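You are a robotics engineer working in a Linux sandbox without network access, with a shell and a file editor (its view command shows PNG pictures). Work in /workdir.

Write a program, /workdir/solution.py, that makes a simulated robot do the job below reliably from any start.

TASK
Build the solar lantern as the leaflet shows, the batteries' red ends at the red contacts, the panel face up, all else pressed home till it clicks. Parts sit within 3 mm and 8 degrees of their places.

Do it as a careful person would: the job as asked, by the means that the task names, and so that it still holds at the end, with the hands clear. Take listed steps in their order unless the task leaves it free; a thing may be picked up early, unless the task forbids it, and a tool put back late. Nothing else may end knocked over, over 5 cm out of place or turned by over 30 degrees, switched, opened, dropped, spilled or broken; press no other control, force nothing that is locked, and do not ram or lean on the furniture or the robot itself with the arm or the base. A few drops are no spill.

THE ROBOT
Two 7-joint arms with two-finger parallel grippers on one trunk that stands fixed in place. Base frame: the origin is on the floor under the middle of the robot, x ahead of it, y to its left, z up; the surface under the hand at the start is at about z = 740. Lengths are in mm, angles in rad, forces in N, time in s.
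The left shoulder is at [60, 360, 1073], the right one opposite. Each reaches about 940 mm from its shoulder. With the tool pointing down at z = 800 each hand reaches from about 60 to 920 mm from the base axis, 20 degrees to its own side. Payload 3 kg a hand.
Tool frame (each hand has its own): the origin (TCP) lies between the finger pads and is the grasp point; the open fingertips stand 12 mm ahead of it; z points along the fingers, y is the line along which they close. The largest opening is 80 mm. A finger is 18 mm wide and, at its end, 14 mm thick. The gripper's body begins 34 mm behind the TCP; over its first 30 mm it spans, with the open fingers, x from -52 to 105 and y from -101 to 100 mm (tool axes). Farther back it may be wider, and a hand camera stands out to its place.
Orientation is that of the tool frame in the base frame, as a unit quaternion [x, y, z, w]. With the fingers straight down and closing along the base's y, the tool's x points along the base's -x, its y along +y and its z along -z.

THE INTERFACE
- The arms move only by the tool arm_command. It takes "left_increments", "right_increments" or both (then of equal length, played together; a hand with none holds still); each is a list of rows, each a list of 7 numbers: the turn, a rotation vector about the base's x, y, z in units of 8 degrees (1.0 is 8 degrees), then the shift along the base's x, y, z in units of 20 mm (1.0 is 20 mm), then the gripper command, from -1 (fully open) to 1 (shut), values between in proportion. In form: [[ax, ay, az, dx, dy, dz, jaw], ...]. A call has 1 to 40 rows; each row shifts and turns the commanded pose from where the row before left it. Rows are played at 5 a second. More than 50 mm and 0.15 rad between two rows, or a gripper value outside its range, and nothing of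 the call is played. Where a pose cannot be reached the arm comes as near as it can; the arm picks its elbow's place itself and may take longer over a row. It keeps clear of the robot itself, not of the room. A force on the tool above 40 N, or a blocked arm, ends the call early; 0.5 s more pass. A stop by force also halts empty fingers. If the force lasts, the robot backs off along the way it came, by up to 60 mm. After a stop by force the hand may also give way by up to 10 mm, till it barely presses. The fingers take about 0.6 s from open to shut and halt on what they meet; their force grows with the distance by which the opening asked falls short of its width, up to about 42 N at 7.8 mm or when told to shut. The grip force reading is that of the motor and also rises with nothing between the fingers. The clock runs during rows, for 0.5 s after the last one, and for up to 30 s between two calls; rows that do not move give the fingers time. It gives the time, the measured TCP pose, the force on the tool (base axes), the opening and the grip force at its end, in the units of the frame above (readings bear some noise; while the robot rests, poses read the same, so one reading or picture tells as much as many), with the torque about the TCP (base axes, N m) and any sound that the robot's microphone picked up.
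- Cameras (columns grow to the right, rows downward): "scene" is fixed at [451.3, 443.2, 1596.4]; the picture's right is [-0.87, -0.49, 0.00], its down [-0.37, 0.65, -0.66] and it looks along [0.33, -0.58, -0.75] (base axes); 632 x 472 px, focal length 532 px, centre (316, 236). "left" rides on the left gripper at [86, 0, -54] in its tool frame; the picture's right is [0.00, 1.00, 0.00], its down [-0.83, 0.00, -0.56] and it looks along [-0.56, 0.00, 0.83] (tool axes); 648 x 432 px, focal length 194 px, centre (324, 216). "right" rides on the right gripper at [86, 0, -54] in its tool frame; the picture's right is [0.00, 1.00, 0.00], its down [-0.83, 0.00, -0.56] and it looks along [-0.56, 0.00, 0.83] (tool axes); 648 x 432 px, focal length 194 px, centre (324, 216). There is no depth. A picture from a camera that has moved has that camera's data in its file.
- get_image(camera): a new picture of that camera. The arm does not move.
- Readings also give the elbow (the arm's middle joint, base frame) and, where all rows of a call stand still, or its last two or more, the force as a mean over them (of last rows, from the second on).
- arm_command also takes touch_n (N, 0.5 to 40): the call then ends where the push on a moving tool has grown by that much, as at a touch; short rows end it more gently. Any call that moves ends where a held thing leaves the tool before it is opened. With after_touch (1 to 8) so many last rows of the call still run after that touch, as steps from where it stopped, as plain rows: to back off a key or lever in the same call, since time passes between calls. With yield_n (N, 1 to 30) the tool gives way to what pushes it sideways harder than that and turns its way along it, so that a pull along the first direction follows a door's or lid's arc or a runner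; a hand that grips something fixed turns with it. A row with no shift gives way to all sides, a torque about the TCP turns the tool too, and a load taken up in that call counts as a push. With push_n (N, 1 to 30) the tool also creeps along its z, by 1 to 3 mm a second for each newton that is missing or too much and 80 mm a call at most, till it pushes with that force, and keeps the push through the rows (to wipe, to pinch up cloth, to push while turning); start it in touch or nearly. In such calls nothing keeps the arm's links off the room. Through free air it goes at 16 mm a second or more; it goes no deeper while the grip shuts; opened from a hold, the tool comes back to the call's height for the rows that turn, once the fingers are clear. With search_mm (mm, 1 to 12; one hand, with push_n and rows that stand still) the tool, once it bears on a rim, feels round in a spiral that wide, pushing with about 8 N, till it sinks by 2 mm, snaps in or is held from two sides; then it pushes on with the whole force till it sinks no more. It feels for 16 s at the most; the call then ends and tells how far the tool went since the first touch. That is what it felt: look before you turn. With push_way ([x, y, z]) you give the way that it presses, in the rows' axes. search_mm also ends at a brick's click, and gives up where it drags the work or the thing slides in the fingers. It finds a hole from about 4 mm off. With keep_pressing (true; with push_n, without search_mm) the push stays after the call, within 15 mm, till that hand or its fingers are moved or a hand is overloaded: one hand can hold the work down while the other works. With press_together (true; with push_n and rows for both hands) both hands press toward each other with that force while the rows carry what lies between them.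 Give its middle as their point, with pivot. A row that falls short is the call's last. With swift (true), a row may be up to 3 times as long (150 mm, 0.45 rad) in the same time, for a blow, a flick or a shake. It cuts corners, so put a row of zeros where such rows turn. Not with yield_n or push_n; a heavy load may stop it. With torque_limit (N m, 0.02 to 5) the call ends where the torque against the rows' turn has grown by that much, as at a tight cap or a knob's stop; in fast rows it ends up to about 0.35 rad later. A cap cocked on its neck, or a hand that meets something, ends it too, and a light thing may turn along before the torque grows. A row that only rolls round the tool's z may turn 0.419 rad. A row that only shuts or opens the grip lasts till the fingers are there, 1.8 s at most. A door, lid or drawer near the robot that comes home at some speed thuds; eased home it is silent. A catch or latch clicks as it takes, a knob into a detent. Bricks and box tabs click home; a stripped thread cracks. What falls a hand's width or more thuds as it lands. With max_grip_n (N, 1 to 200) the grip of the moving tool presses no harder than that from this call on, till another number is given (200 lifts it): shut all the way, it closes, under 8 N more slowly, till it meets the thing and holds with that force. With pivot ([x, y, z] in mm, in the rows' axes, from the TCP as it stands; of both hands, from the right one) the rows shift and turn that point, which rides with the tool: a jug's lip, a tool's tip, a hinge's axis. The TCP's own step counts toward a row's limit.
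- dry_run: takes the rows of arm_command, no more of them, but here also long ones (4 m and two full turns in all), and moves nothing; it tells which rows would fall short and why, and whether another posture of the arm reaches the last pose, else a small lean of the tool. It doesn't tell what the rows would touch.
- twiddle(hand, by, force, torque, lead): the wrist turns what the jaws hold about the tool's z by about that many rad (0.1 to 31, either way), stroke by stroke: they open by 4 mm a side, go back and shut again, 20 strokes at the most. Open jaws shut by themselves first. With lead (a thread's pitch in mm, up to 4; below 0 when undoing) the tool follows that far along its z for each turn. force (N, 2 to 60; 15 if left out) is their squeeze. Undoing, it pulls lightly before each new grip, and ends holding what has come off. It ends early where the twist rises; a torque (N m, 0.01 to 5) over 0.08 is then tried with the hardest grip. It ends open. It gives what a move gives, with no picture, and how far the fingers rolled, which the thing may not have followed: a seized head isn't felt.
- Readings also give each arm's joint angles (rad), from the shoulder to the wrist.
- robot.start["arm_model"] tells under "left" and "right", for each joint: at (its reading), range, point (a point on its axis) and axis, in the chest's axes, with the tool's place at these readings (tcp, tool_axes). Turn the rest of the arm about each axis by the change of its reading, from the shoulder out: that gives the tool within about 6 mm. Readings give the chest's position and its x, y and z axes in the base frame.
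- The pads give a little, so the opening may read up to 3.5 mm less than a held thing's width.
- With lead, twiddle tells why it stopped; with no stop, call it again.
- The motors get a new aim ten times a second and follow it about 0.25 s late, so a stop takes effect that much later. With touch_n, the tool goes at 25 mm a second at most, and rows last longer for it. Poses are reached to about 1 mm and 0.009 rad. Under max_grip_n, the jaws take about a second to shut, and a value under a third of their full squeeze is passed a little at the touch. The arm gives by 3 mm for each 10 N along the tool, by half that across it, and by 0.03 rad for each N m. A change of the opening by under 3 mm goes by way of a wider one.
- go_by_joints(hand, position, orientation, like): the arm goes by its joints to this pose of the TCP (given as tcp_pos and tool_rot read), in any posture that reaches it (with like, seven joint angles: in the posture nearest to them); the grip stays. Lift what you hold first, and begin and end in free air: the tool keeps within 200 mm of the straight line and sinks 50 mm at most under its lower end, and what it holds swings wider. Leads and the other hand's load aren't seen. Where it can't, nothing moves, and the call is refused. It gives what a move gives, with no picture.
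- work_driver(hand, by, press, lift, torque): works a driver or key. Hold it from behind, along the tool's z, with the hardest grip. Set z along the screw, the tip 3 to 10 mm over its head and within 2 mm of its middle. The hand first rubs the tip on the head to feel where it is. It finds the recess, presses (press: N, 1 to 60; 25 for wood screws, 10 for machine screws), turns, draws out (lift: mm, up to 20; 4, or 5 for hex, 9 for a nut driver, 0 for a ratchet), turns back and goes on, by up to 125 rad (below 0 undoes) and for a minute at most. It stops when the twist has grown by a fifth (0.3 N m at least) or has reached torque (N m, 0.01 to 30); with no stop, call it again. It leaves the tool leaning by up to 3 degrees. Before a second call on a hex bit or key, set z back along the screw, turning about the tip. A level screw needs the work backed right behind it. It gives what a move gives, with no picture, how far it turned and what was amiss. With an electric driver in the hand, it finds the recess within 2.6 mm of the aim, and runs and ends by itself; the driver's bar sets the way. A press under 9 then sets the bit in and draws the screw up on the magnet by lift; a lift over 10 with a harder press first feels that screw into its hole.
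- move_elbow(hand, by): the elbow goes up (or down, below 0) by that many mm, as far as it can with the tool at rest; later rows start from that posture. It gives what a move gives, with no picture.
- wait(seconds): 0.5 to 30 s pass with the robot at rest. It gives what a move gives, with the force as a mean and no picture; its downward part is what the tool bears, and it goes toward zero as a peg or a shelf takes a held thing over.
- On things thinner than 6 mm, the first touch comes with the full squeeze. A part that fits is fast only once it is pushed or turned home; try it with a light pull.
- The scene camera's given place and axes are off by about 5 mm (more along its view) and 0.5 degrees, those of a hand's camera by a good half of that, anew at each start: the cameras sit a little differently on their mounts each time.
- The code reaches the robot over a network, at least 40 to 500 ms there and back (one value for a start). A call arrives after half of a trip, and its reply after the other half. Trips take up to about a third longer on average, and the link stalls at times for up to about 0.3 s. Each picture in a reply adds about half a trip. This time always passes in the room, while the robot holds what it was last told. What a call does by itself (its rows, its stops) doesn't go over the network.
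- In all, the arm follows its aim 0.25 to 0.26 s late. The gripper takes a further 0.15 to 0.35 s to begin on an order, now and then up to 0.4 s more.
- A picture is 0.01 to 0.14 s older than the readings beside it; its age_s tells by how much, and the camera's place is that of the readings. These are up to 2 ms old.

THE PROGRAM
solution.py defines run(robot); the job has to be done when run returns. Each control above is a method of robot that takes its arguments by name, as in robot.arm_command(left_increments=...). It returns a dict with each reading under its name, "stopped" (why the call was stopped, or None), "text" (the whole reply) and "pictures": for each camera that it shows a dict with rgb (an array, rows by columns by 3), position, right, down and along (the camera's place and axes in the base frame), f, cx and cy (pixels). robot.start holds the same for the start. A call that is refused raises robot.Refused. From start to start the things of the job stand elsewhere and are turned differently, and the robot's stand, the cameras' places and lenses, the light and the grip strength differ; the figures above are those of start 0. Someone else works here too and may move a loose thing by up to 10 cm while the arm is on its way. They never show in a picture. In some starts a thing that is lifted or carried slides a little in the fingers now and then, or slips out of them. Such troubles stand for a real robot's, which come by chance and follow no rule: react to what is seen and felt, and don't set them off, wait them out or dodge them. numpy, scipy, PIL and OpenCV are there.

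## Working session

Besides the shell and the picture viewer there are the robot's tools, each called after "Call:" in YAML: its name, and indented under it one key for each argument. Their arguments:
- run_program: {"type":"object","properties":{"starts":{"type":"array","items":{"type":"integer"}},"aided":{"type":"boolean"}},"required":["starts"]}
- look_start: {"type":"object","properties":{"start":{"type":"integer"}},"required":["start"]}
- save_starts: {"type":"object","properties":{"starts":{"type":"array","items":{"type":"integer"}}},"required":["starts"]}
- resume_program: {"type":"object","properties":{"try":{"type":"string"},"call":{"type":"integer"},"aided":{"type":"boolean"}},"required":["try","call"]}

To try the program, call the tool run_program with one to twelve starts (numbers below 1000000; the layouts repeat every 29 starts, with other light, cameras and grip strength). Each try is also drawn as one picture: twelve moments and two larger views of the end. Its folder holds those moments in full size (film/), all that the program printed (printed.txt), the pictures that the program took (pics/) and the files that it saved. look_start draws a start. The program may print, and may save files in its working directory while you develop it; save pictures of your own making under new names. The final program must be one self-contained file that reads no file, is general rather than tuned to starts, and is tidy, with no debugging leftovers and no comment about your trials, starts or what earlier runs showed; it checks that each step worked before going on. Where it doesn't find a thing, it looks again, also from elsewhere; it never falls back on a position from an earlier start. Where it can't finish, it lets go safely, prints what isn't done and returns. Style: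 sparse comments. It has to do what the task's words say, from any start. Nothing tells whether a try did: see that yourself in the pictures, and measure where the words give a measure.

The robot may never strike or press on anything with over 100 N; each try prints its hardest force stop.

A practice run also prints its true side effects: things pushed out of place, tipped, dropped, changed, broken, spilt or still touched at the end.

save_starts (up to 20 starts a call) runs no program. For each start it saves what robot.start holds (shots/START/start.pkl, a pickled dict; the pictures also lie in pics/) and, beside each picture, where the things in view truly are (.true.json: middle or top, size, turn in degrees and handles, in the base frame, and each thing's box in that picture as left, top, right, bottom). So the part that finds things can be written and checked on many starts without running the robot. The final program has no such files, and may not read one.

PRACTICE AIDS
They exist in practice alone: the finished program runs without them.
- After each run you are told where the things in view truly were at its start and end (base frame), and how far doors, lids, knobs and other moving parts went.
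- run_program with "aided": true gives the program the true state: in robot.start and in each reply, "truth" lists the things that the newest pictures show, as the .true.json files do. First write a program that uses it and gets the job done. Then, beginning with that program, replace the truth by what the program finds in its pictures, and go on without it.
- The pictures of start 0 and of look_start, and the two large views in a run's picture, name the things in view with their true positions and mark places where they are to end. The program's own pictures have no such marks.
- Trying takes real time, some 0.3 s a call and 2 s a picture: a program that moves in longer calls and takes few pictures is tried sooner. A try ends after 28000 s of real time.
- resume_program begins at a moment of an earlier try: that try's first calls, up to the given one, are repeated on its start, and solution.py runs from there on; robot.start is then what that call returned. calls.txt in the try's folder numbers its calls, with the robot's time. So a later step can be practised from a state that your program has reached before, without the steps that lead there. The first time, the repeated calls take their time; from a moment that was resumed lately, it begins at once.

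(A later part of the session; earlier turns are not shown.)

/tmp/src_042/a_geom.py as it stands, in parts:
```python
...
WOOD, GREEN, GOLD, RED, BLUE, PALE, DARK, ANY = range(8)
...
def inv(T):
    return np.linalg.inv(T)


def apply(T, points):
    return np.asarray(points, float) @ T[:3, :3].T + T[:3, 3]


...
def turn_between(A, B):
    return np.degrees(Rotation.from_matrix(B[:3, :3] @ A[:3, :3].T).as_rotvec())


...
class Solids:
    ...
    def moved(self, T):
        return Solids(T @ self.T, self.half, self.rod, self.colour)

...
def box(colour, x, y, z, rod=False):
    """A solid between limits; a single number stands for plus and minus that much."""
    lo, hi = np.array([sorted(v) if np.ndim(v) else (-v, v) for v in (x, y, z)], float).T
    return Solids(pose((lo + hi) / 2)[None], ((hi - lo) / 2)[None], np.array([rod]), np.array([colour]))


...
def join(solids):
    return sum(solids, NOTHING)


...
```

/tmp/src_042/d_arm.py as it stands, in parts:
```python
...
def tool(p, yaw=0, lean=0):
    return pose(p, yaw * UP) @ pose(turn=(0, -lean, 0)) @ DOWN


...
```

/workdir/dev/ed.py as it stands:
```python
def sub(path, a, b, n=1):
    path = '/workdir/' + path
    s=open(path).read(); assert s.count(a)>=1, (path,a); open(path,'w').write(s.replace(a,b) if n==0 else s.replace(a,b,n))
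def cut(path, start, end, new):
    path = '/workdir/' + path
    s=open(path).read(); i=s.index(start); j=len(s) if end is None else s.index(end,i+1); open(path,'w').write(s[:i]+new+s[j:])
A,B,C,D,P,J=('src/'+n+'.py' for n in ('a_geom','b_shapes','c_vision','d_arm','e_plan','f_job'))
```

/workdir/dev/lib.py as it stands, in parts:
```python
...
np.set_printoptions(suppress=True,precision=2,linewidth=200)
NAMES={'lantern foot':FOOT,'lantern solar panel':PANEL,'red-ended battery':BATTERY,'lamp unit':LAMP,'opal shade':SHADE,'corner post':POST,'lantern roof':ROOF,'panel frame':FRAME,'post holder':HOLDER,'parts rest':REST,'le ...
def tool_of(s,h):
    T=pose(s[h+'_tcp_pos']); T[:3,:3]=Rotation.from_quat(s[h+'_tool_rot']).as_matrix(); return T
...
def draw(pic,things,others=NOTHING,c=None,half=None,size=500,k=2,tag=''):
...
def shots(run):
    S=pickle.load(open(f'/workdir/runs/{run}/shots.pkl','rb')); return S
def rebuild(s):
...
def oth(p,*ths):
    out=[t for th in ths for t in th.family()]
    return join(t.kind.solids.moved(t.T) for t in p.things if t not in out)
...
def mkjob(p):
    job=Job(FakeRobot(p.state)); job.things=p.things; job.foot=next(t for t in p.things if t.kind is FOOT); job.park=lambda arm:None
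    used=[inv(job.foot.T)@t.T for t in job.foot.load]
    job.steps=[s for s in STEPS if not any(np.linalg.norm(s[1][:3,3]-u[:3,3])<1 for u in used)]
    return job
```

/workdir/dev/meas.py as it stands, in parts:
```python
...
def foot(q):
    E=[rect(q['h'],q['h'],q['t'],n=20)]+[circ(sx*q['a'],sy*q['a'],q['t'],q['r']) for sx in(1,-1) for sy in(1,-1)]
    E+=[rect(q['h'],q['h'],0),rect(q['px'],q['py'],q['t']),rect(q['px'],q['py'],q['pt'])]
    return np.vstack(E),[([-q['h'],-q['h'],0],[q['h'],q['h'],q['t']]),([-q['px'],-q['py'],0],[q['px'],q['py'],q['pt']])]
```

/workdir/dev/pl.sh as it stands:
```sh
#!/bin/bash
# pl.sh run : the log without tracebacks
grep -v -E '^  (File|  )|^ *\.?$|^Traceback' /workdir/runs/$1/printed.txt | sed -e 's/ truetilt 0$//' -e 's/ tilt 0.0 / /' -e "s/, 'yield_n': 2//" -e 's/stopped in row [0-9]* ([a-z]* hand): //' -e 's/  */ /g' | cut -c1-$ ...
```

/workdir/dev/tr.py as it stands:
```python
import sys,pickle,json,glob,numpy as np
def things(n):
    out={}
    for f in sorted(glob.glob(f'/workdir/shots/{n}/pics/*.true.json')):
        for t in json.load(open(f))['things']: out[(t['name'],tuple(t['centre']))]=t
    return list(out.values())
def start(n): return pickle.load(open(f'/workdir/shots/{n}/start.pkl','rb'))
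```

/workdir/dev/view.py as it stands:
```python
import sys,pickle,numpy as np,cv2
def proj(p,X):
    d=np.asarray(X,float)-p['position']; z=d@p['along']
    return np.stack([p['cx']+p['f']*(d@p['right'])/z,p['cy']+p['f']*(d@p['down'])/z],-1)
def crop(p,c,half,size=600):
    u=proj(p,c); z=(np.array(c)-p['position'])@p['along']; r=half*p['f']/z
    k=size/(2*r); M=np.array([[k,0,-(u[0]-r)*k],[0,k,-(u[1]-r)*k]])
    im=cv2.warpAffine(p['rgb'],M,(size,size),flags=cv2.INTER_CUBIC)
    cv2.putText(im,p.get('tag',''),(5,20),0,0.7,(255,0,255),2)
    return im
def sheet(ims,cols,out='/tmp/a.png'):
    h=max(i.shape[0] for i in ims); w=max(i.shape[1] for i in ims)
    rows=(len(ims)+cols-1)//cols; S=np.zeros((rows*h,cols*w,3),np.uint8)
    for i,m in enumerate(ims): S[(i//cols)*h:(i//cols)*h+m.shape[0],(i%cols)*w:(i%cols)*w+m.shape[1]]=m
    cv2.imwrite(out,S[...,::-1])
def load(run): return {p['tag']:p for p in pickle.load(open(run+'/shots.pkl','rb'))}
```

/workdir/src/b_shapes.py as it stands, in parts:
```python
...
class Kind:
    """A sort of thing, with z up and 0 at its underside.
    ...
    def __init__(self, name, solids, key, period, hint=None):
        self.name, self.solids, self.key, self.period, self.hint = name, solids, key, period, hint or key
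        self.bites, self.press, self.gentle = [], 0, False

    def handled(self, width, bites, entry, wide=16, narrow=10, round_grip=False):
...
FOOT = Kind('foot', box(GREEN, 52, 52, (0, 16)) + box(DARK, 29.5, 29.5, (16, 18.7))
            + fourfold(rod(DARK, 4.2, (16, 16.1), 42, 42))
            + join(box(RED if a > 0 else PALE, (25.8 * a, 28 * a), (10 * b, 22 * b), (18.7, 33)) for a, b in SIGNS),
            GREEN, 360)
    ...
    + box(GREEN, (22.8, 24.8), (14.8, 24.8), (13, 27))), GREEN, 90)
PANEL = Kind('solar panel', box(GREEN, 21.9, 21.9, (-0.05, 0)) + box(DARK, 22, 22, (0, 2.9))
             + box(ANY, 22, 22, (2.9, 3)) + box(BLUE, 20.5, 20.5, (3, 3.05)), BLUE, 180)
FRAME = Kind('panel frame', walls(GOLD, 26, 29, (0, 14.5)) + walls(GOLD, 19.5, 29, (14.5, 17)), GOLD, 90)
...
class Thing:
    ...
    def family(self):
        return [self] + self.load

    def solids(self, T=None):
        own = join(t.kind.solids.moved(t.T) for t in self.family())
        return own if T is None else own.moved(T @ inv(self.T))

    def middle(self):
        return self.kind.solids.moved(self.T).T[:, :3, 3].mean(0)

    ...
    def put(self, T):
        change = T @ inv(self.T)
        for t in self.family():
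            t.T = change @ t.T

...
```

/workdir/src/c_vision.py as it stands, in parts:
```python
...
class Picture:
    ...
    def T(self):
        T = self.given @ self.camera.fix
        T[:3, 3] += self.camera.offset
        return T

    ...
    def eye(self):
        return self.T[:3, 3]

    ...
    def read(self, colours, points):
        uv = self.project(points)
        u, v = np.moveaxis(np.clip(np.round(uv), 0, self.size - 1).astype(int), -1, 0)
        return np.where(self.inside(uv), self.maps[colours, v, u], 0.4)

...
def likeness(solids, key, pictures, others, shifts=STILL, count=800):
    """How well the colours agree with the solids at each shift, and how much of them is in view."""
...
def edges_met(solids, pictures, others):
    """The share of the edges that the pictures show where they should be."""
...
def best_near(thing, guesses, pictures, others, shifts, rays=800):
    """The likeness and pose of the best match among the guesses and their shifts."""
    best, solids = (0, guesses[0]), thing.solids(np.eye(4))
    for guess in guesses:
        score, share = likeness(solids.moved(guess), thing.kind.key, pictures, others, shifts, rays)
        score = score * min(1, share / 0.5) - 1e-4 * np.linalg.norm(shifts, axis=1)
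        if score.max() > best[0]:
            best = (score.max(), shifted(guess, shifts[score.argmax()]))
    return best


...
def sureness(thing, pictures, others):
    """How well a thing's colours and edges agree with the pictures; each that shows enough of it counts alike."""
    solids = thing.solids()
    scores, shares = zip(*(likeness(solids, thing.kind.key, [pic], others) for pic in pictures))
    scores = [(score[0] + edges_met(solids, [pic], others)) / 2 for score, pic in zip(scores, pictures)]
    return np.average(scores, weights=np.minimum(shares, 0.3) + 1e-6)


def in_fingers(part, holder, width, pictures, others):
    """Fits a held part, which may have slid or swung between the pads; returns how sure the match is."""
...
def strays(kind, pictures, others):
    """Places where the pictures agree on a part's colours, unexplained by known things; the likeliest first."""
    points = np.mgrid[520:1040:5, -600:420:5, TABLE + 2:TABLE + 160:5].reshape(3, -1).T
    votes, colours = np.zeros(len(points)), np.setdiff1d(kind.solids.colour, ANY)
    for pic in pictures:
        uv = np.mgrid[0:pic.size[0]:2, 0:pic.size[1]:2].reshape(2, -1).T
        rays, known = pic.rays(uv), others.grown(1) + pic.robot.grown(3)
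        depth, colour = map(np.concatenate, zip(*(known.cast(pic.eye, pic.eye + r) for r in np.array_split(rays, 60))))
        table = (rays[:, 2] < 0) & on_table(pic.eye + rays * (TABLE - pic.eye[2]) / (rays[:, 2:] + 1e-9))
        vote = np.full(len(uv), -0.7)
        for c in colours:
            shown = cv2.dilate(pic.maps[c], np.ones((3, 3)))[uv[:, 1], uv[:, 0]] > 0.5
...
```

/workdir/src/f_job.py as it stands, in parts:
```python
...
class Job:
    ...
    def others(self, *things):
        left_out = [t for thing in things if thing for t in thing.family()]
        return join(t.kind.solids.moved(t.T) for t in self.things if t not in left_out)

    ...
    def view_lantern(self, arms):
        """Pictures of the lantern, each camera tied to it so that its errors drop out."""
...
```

```bash
cd /workdir && export OMP_NUM_THREADS=1; for s in 16 2; do dev/pl.sh 046_start$s 170 | grep -B1 -E "held .*solar" | grep -v '^--' | tail -22 | head -12| cut -c1-165; done; cat > /tmp/e.py <<'EOF'
exec(open('/workdir/dev/ed.py').read())
sub(B, """PANEL = Kind('solar panel', box(GREEN, 21.9, 21.9, (-0.05, 0)) + box(DARK, 22, 22, (0, 2.9))
             + box(ANY, 22, 22, (2.9, 3)) + box(BLUE, 20.5, 20.5, (3, 3.05)), BLUE, 180)""",
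"""PANEL = Kind('solar panel', box(DARK, 22, 22, (0, 2.9)) + box(ANY, 22, 22, (2.9, 3))
             + box(BLUE, 20.5, 20.5, (3, 3.05)), BLUE, 180)
PANEL.back = box(GREEN, 22, 22, (0, 3))""")
sub(B, """        self.bites, self.press, self.gentle = [], 0, False
""", """        self.back, self.bites, self.press, self.gentle = solids, [], 0, False

    def at(self, T):
        return (self.back if T[2, 2] < -0.3 else self.solids).moved(T)
""")
sub(B, """        own = join(t.kind.solids.moved(t.T) for t in self.family())
        return own if T is None else own.moved(T @ inv(self.T))
""", """        change = np.eye(4) if T is None else T @ inv(self.T)
        return join(t.kind.at(change @ t.T) for t in self.family())
""")
sub(C, """    best, solids = (0, guesses[0]), thing.solids(np.eye(4))
    for guess in guesses:
        score, share = likeness(solids.moved(guess), """, """    best = (0, guesses[0])
    for guess in guesses:
        score, share = likeness(thing.solids(guess), """)
sub(C, "np.setdiff1d(kind.solids.colour, ANY)", "np.setdiff1d((kind.solids + kind.back).colour, ANY)")
sub(J, "join(t.kind.solids.moved(t.T) for t in self.things", "join(t.kind.at(t.T) for t in self.things")
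EOF
cp -r src /tmp/src_046; python3 /tmp/e.py
```

```text
[1054|1161] pic 131 foot 0.66 at [ 740.2 -108.6 756.5] yaw -81.1 ERR [ 0.2 -0.6 0.5] yaw -0.1
[1054|1161] held 0.56 w 42.5 slid [-1.2 1.2 15.3] [124.1 124.8 -4.8] solar panel at [584. 0.3 791.9] yaw 0.2 tilt 0.9 ERR [-1. 0.3 0.9] yaw -89.8
[1154|1248] pic 140 foot 0.90 at [ 740.1 -108.3 756.5] yaw -80.9 ERR [ 0.1 -0.3 0.5] yaw 0.1
[1154|1248] held 0.54 w 42.5 slid [-2.3 -0.2 -0.4] [-0.2 -1.2 0.1] solar panel at [ 742.4 -108.8 921.6] yaw 98.4 tilt 1.0 ERR [1.4 0.2 0.6] yaw 0.4
[1156|1254] pic 142 foot 0.92 at [ 740.1 -108.4 756.5] yaw -80.9 ERR [ 0.1 -0.4 0.5] yaw 0.1
[1156|1254] held 0.56 w 42.5 slid [ 4.7 -1.7 4.2] [ -0.1 -20.3 -0.3] solar panel at [ 737.6 -110.7 880.7] yaw 99.3 tilt 18.9 ERR [-1.4 -1.7 -4.3] yaw 0.3 truetilt 1
[1168|1272] pic 144 foot 0.89 at [ 740. -107.9 756.5] yaw -81.2 ERR [0. 0.1 0.5] yaw -0.2
[1168|1272] held 0.47 w 42.5 slid [ 4.7 -1.7 4.2] [ -0.1 -20.3 -0.3] solar panel at [ 738.4 -109.8 886. ] yaw 98.9 tilt 0.2 ERR [-2.6 -1.8 -3. ] yaw 0.9 truetilt 20
[1177|1284] pic 146 foot 0.87 at [ 739.7 -108.2 756.5] yaw -81.3 ERR [-0.3 -0.2 0.5] yaw -0.3
[1177|1284] held 0.47 w 42.5 slid [ 4.7 -1.7 4.2] [ -0.1 -20.3 -0.3] solar panel at [ 738.5 -108.8 885.5] yaw 98.9 tilt 0.2 ERR [-2.5 -1.8 -2.5] yaw 0.9 truetilt 20
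[1189|1298] pic 148 foot 0.88 at [ 739.6 -108.3 756.5] yaw -81.3 ERR [-0.4 -0.3 0.5] yaw -0.3
[1189|1298] held 0.48 w 42.5 slid [ 4.7 -1.7 4.2] [ -0.1 -20.3 -0.3] solar panel at [ 738.1 -108.3 885.6] yaw 98.7 tilt 0.2 ERR [-2.9 -2.3 -3.4] yaw 0.7 truetilt 20
[1270|1346] pic 133 foot 0.77 at [ 635.1 -113.4 756.5] yaw -84.1 ERR [ 0.1 -0.4 0.5] yaw -0.1
[1270|1346] held 0.61 w 42.6 slid [ 0.1 3.3 14.9] [118.4 120. -16.1] solar panel at [ 644.7 -269. 887.3] yaw -0.6 tilt 0.6 ERR [ 0.7 -0. 0.3] yaw 89.4 truetilt 3
[1370|1442] pic 142 foot 0.91 at [ 634.9 -113. 756.5] yaw -83.8 ERR [-0.1 0. 0.5] yaw 0.2
[1370|1442] held 0.71 w 42.5 slid [-0.7 -0.5 -0. ] [ 0. -0.4 -0.1] solar panel at [ 634.2 -112.3 923.8] yaw 95.8 tilt 0.6 ERR [ 0.2 1.7 -0.2] yaw -0.2
[1374|1447] pic 144 foot 0.93 at [ 634.9 -113. 756.5] yaw -83.9 ERR [-0.1 0. 0.5] yaw 0.1
[1374|1447] held 0.59 w 42.5 slid [-1.5 -0.7 5.1] [-0. 25.9 0.1] solar panel at [ 634.8 -117. 882.4] yaw 95.7 tilt 25.8 ERR [ 0.8 -3. -4.6] yaw -0.3
[1388|1462] pic 146 foot 0.92 at [ 634.9 -113.1 756.5] yaw -83.9 ERR [-0.1 -0.1 0.5] yaw 0.1
[1388|1462] held 0.50 w 42.5 slid [-1.5 -0.7 5.1] [-0. 25.9 0.1] solar panel at [ 634.9 -113.7 886.7] yaw 96.2 tilt 0.1 ERR [ 0.9 -0.7 -5.3] yaw 0.2 truetilt 26
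[1402|1478] pic 148 foot 0.95 at [ 635. -113.1 756.5] yaw -84.0 ERR [-0. -0.1 0.5] yaw -0.0
[1402|1478] held 0.56 w 42.5 slid [-2. -0.4 -0.8] [0.4 1.8 0.2] solar panel at [ 634.3 -109.9 891.2] yaw 96.2 tilt 24.3 ERR [0.3 2.1 1.2] yaw 0.2 truetilt 26
```

```bash
cd /workdir && export OMP_NUM_THREADS=1; cat > /tmp/v.py <<'EOF'
exec(open('/workdir/dev/lib.py').read())
import sys
def held_pairs(run):
    S=shots(run); out=[]
    for i,s in enumerate(S[:-1]):
        n=S[i+1]
        h=[t for t in s['things'] if t[3]]
        if h and h[0][0]=='solar panel' and s['tag'].split('_')[1] in('deliver','insert') and n['call']==s['call']+1 and n['cam']!=s['cam']: out.append((i,s,n))
    return out
ims=[]
for run,want in (('046_start16',141),('046_start2',143)):
    for i,a,b in held_pairs(run):
        if i!=want: continue
        P=[rebuild(a),rebuild(b)]; p=P[0]; part=p.held; foot=[t for t in p.things if t.kind is FOOT][0]
        job=mkjob(p); it=iter(P); job.look=lambda arm: next(it)
        P=job.view_lantern([0,1]); T0=part.T
        print(sureness(part,P,oth(p,part)))
        r=in_fingers(part,p.tool,44,P,oth(p,part)); print(run,i,r,(part.T-T0)[:3,3],turn_between(T0,part.T))
        ims+=[draw(q,[part],oth(p,part),part.middle(),50,500) for q in P]
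cv2.imwrite('/tmp/o.png',np.vstack([np.hstack(ims[:2]),np.hstack(ims[2:4])])[...,::-1])
EOF
python3 /tmp/v.py
```

```text
0.524406969856967
046_start16 141 0.5318108635960273 [-2.19 -0.21  1.68] [-0.15  0.86 -0.04]
0.5385531821387319
046_start2 143 0.62953424821071 [-1.19  3.5  -4.99] [-13.02  -1.1    0.34]
```

View /tmp/o.png

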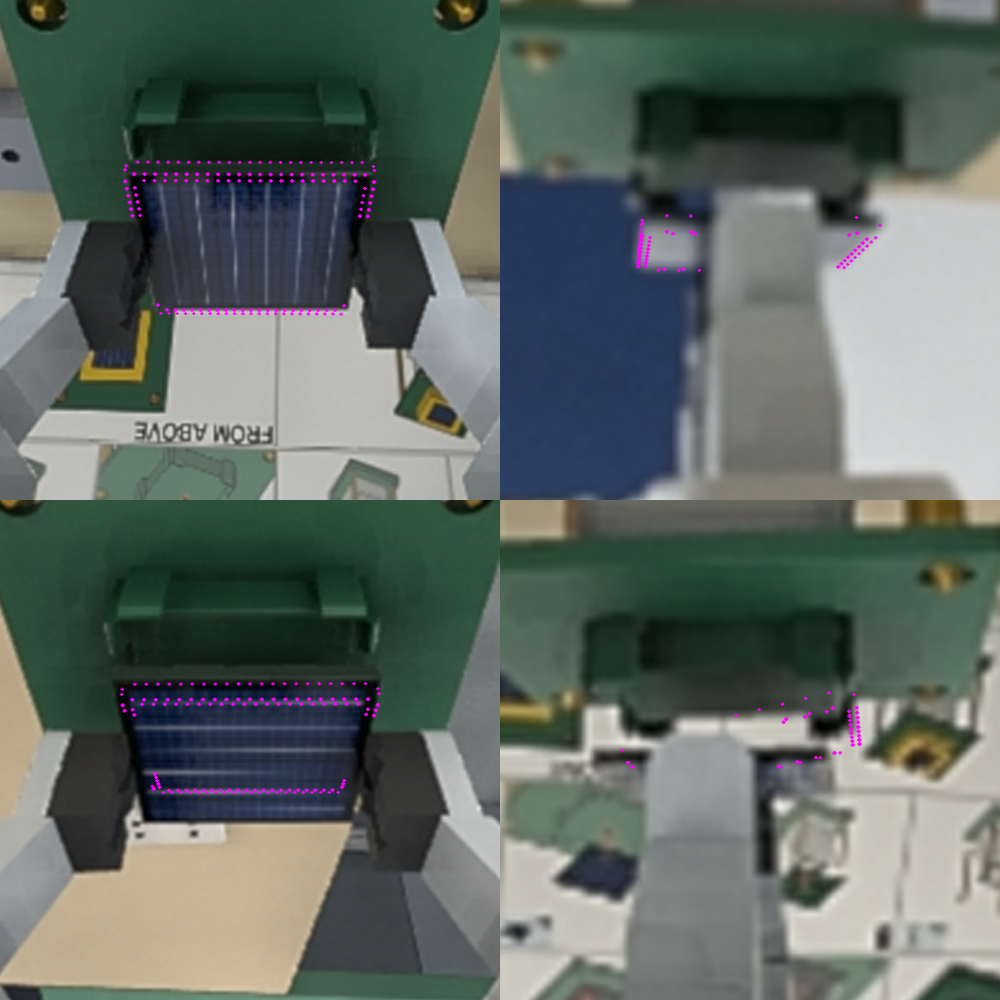

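```bash
cd /workdir && export OMP_NUM_THREADS=1; cat > dev/pvset.py <<'EOF'
exec(open('/workdir/dev/lib.py').read())
import glob,os
out=[]
for d in sorted(glob.glob('/workdir/runs/0[34]*_start*')):
    run=os.path.basename(d)
    if int(run[:3])<33 or int(run[:3]) in (43,44,45) or not os.path.exists(d+'/shots.pkl'): continue
    S=shots(run); k=0; lastcall=-99; first=None
    for i,s in enumerate(S[:-1]):
        n=S[i+1]; h=[t for t in s['things'] if t[3]]
        if not h: first=None
        if h and h[0][0]=='solar panel' and s['tag'].split('_')[1] in('deliver','insert') and n['call']==s['call']+1 and n['cam']!=s['cam'] and h[0][1][2,3]>860:
            tl=tool_of(s['state'],s['cam'])
            if first is None: first=inv(tl)@h[0][1]; k=0
            if k<2 and np.linalg.norm(h[0][1][:2,3]-[t for t in s['things'] if t[0]=='foot'][0][1][:2,3])<20:
                P=[rebuild(s),rebuild(n)]; p=P[0]; job=mkjob(p); it=iter(P); job.look=lambda arm: next(it)
                try: job.view_lantern([0,1])
                except Trouble: continue
                out.append(dict(run=run,i=i,k=k,shots=[s,n],given=[q.given for q in P],foot=job.foot.T,nominal=tl@first))
            k+=1
pickle.dump(out,open('/tmp/pvset.pkl','wb')); print(len(out))
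EOF
time python3 dev/pvset.py
cat > dev/pvtest.py <<'EOF'
exec(open('/workdir/dev/lib.py').read())
import sys
from multiprocessing import Pool
def load(c):
    P=[rebuild(s) for s in c['shots']]; p=P[0]
    for q,g in zip(P,c['given']): q.given=g
    [t for t in p.things if t.kind is FOOT][0].put(c['foot']); p.held.put(c['nominal'])
    return P,p,p.held,oth(p,p.held)
def one(c):
    P,p,part,o=load(c); T0=part.T
    r=in_fingers(part,p.tool,44,P,o)
    d=p.tool[:3,:3].T@(part.T-T0)[:3,3]; a=p.tool[:3,:3].T@turn_between(T0,part.T)
    br=[(likeness(part.solids(),BLUE,[q],o)[0][0],edges_met(part.solids(),[q],o)) for q in P]
    tr=[t for t in c['shots'][1]['truth'] or c['shots'][0]['truth'] or [] if t['name']=='lantern solar panel']
    e=(p.tool[:3,:3].T@(apply(part.T,(0,0,1.5))-tr[0]['centre']),tr[0]['tilt']) if tr else None
    return c['run'],c['k'],r,d,a,np.ravel(br),e
if __name__=='__main__':
    C=pickle.load(open('/tmp/pvset.pkl','rb'))
    R=Pool(2).map(one,C); pickle.dump(R,open('/tmp/pvres.pkl','wb'))
    print('sure',np.percentile([r[2] for r in R],[0,10,50,90]),'parts',np.mean([r[5] for r in R],0))
    print('d',np.median([r[3] for r in R],0),np.std([r[3] for r in R],0),'a',np.std([r[4] for r in R],0))
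    E=np.array([r[6][0] for r in R if r[6]]); print('err',len(E),E.mean(0),E.std(0))
    for r in R:
        if np.linalg.norm(r[3])>2.5 or np.linalg.norm(r[4])>3 or r[2]<0.5: print(*r[:2],round(r[2],2),*r[3:])
EOF
time python3 dev/pvtest.py
```

```text
120
sure [0.5  0.56 0.66 0.73] parts [0.72 0.59 0.4  0.77]
d [ 0.42 -0.21 -0.91] [1.49 0.41 1.57] a [0.29 4.92 0.23]
err 36 [-0.55 -0.16 -0.44] [1.57 0.36 1.87]
034_start39 1 0.62 [ 3.02 -0.11 -2.05] [-0.14 -1.42 -0.15] [0.47 0.61 0.49 0.9 ] None
035_start3 0 0.66 [ 4.52 -0.27 -0.5 ] [-1.1  -1.04  0.1 ] [0.65 0.5  0.53 0.98] (array([ 3.47, -0.52, -0.68]), 1)
035_start8 0 0.68 [ 4.11 -0.45 -6.08] [ 0.61 -4.65 -0.76] [0.81 0.6  0.47 0.83] (array([ 0.82, -0.02, -3.36]), 9)
036_start45 0 0.64 [ 2.01 -0.92 -1.45] [-0.41  0.32  0.15] [0.69 0.69 0.33 0.84] None
038_start46 1 0.61 [ 0.43 -0.33  7.46] [  0.11 -23.4   -0.11] [0.76 0.48 0.59 0.63] None
038_start54 1 0.69 [-0.84 -1.01 -2.31] [ 0.15 -0.5  -0.12] [0.76 0.67 0.4  0.93] None
038_start57 0 0.6 [-2.69  0.39  1.38] [-0.3   3.72  0.04] [0.98 0.57 0.1  0.76] None
038_start60 0 0.57 [ 1.55 -0.49 -1.94] [ 0.22 -2.57 -0.4 ] [0.63 0.53 0.15 0.96] None
039_start21 1 0.62 [ 7.16 -0.27 -5.64] [ -0.37 -33.03   0.61] [0.5  0.3  0.84 0.85] (array([ 3.18, -0.27, -5.41]), 2)
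039_start23 0 0.55 [-2.34  0.23  1.21] [-0.32 -0.57 -0.4 ] [0.79 0.65 0.   0.75] (array([-2.71,  0.5 ,  0.47]), 0)
041_start61 1 0.64 [-4.04 -0.17  4.8 ] [-0.59 14.4   0.32] [0.53 0.79 0.62 0.61] None
041_start65 0 0.56 [ 0.85 -0.51  3.34] [-0.01  2.67  0.1 ] [0.74 0.66 0.12 0.7 ] None
041_start65 1 0.7 [ 1.23 -0.38  3.06] [0.15 2.6  0.31] [0.57 0.6  0.79 0.82] None
041_start69 0 0.76 [ 0.61 -0.26 -1.85] [ 0.63  3.58 -0.21] [0.89 0.69 0.6  0.85] None
041_start70 0 0.55 [ 3.1  -0.68 -0.56] [ 0.09  7.01 -0.14] [0.75 0.58 0.28 0.59] None
042_start27 0 0.69 [-2.55  0.89 -0.64] [-0.02 -0.64  0.  ] [0.86 0.77 0.14 0.82] (array([-1.39, -0.23, -0.23]), 0)
046_start10 1 0.63 [ 2.32 -0.49 -1.71] [ 0.98 -1.21 -0.62] [0.52 0.56 0.28 1.  ] (array([ 0.2 ,  0.05, -0.93]), 2)
046_start16 0 0.6 [-2.84 -0.22 -0.09] [-0.26 -0.99  0.03] [0.8  0.73 0.   0.85] (array([-1.85, -0.02, -0.34]), 0)
046_start16 1 0.58 [-0.39  0.12  5.2 ] [  0.02 -27.51   0.06] [0.57 0.65 0.59 0.5 ] (array([1.05, 0.5 , 6.13]), 1)
046_start16 1 0.66 [-2.46 -0.88  0.16] [ 0.39 -0.42 -0.08] [0.73 0.65 0.33 0.76] (array([-0.31, -0.93, -0.19]), 2)
046_start2 1 0.63 [-3.94 -0.05  4.8 ] [-0.03 12.91 -0.07] [0.53 0.79 0.44 0.75] (array([-5.01,  0.02,  5.39]), 0)
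real	0m47.776s
user	0m39.697s
sys	0m2.418s

real	0m34.623s
user	1m6.208s
sys	0m0.747s
```

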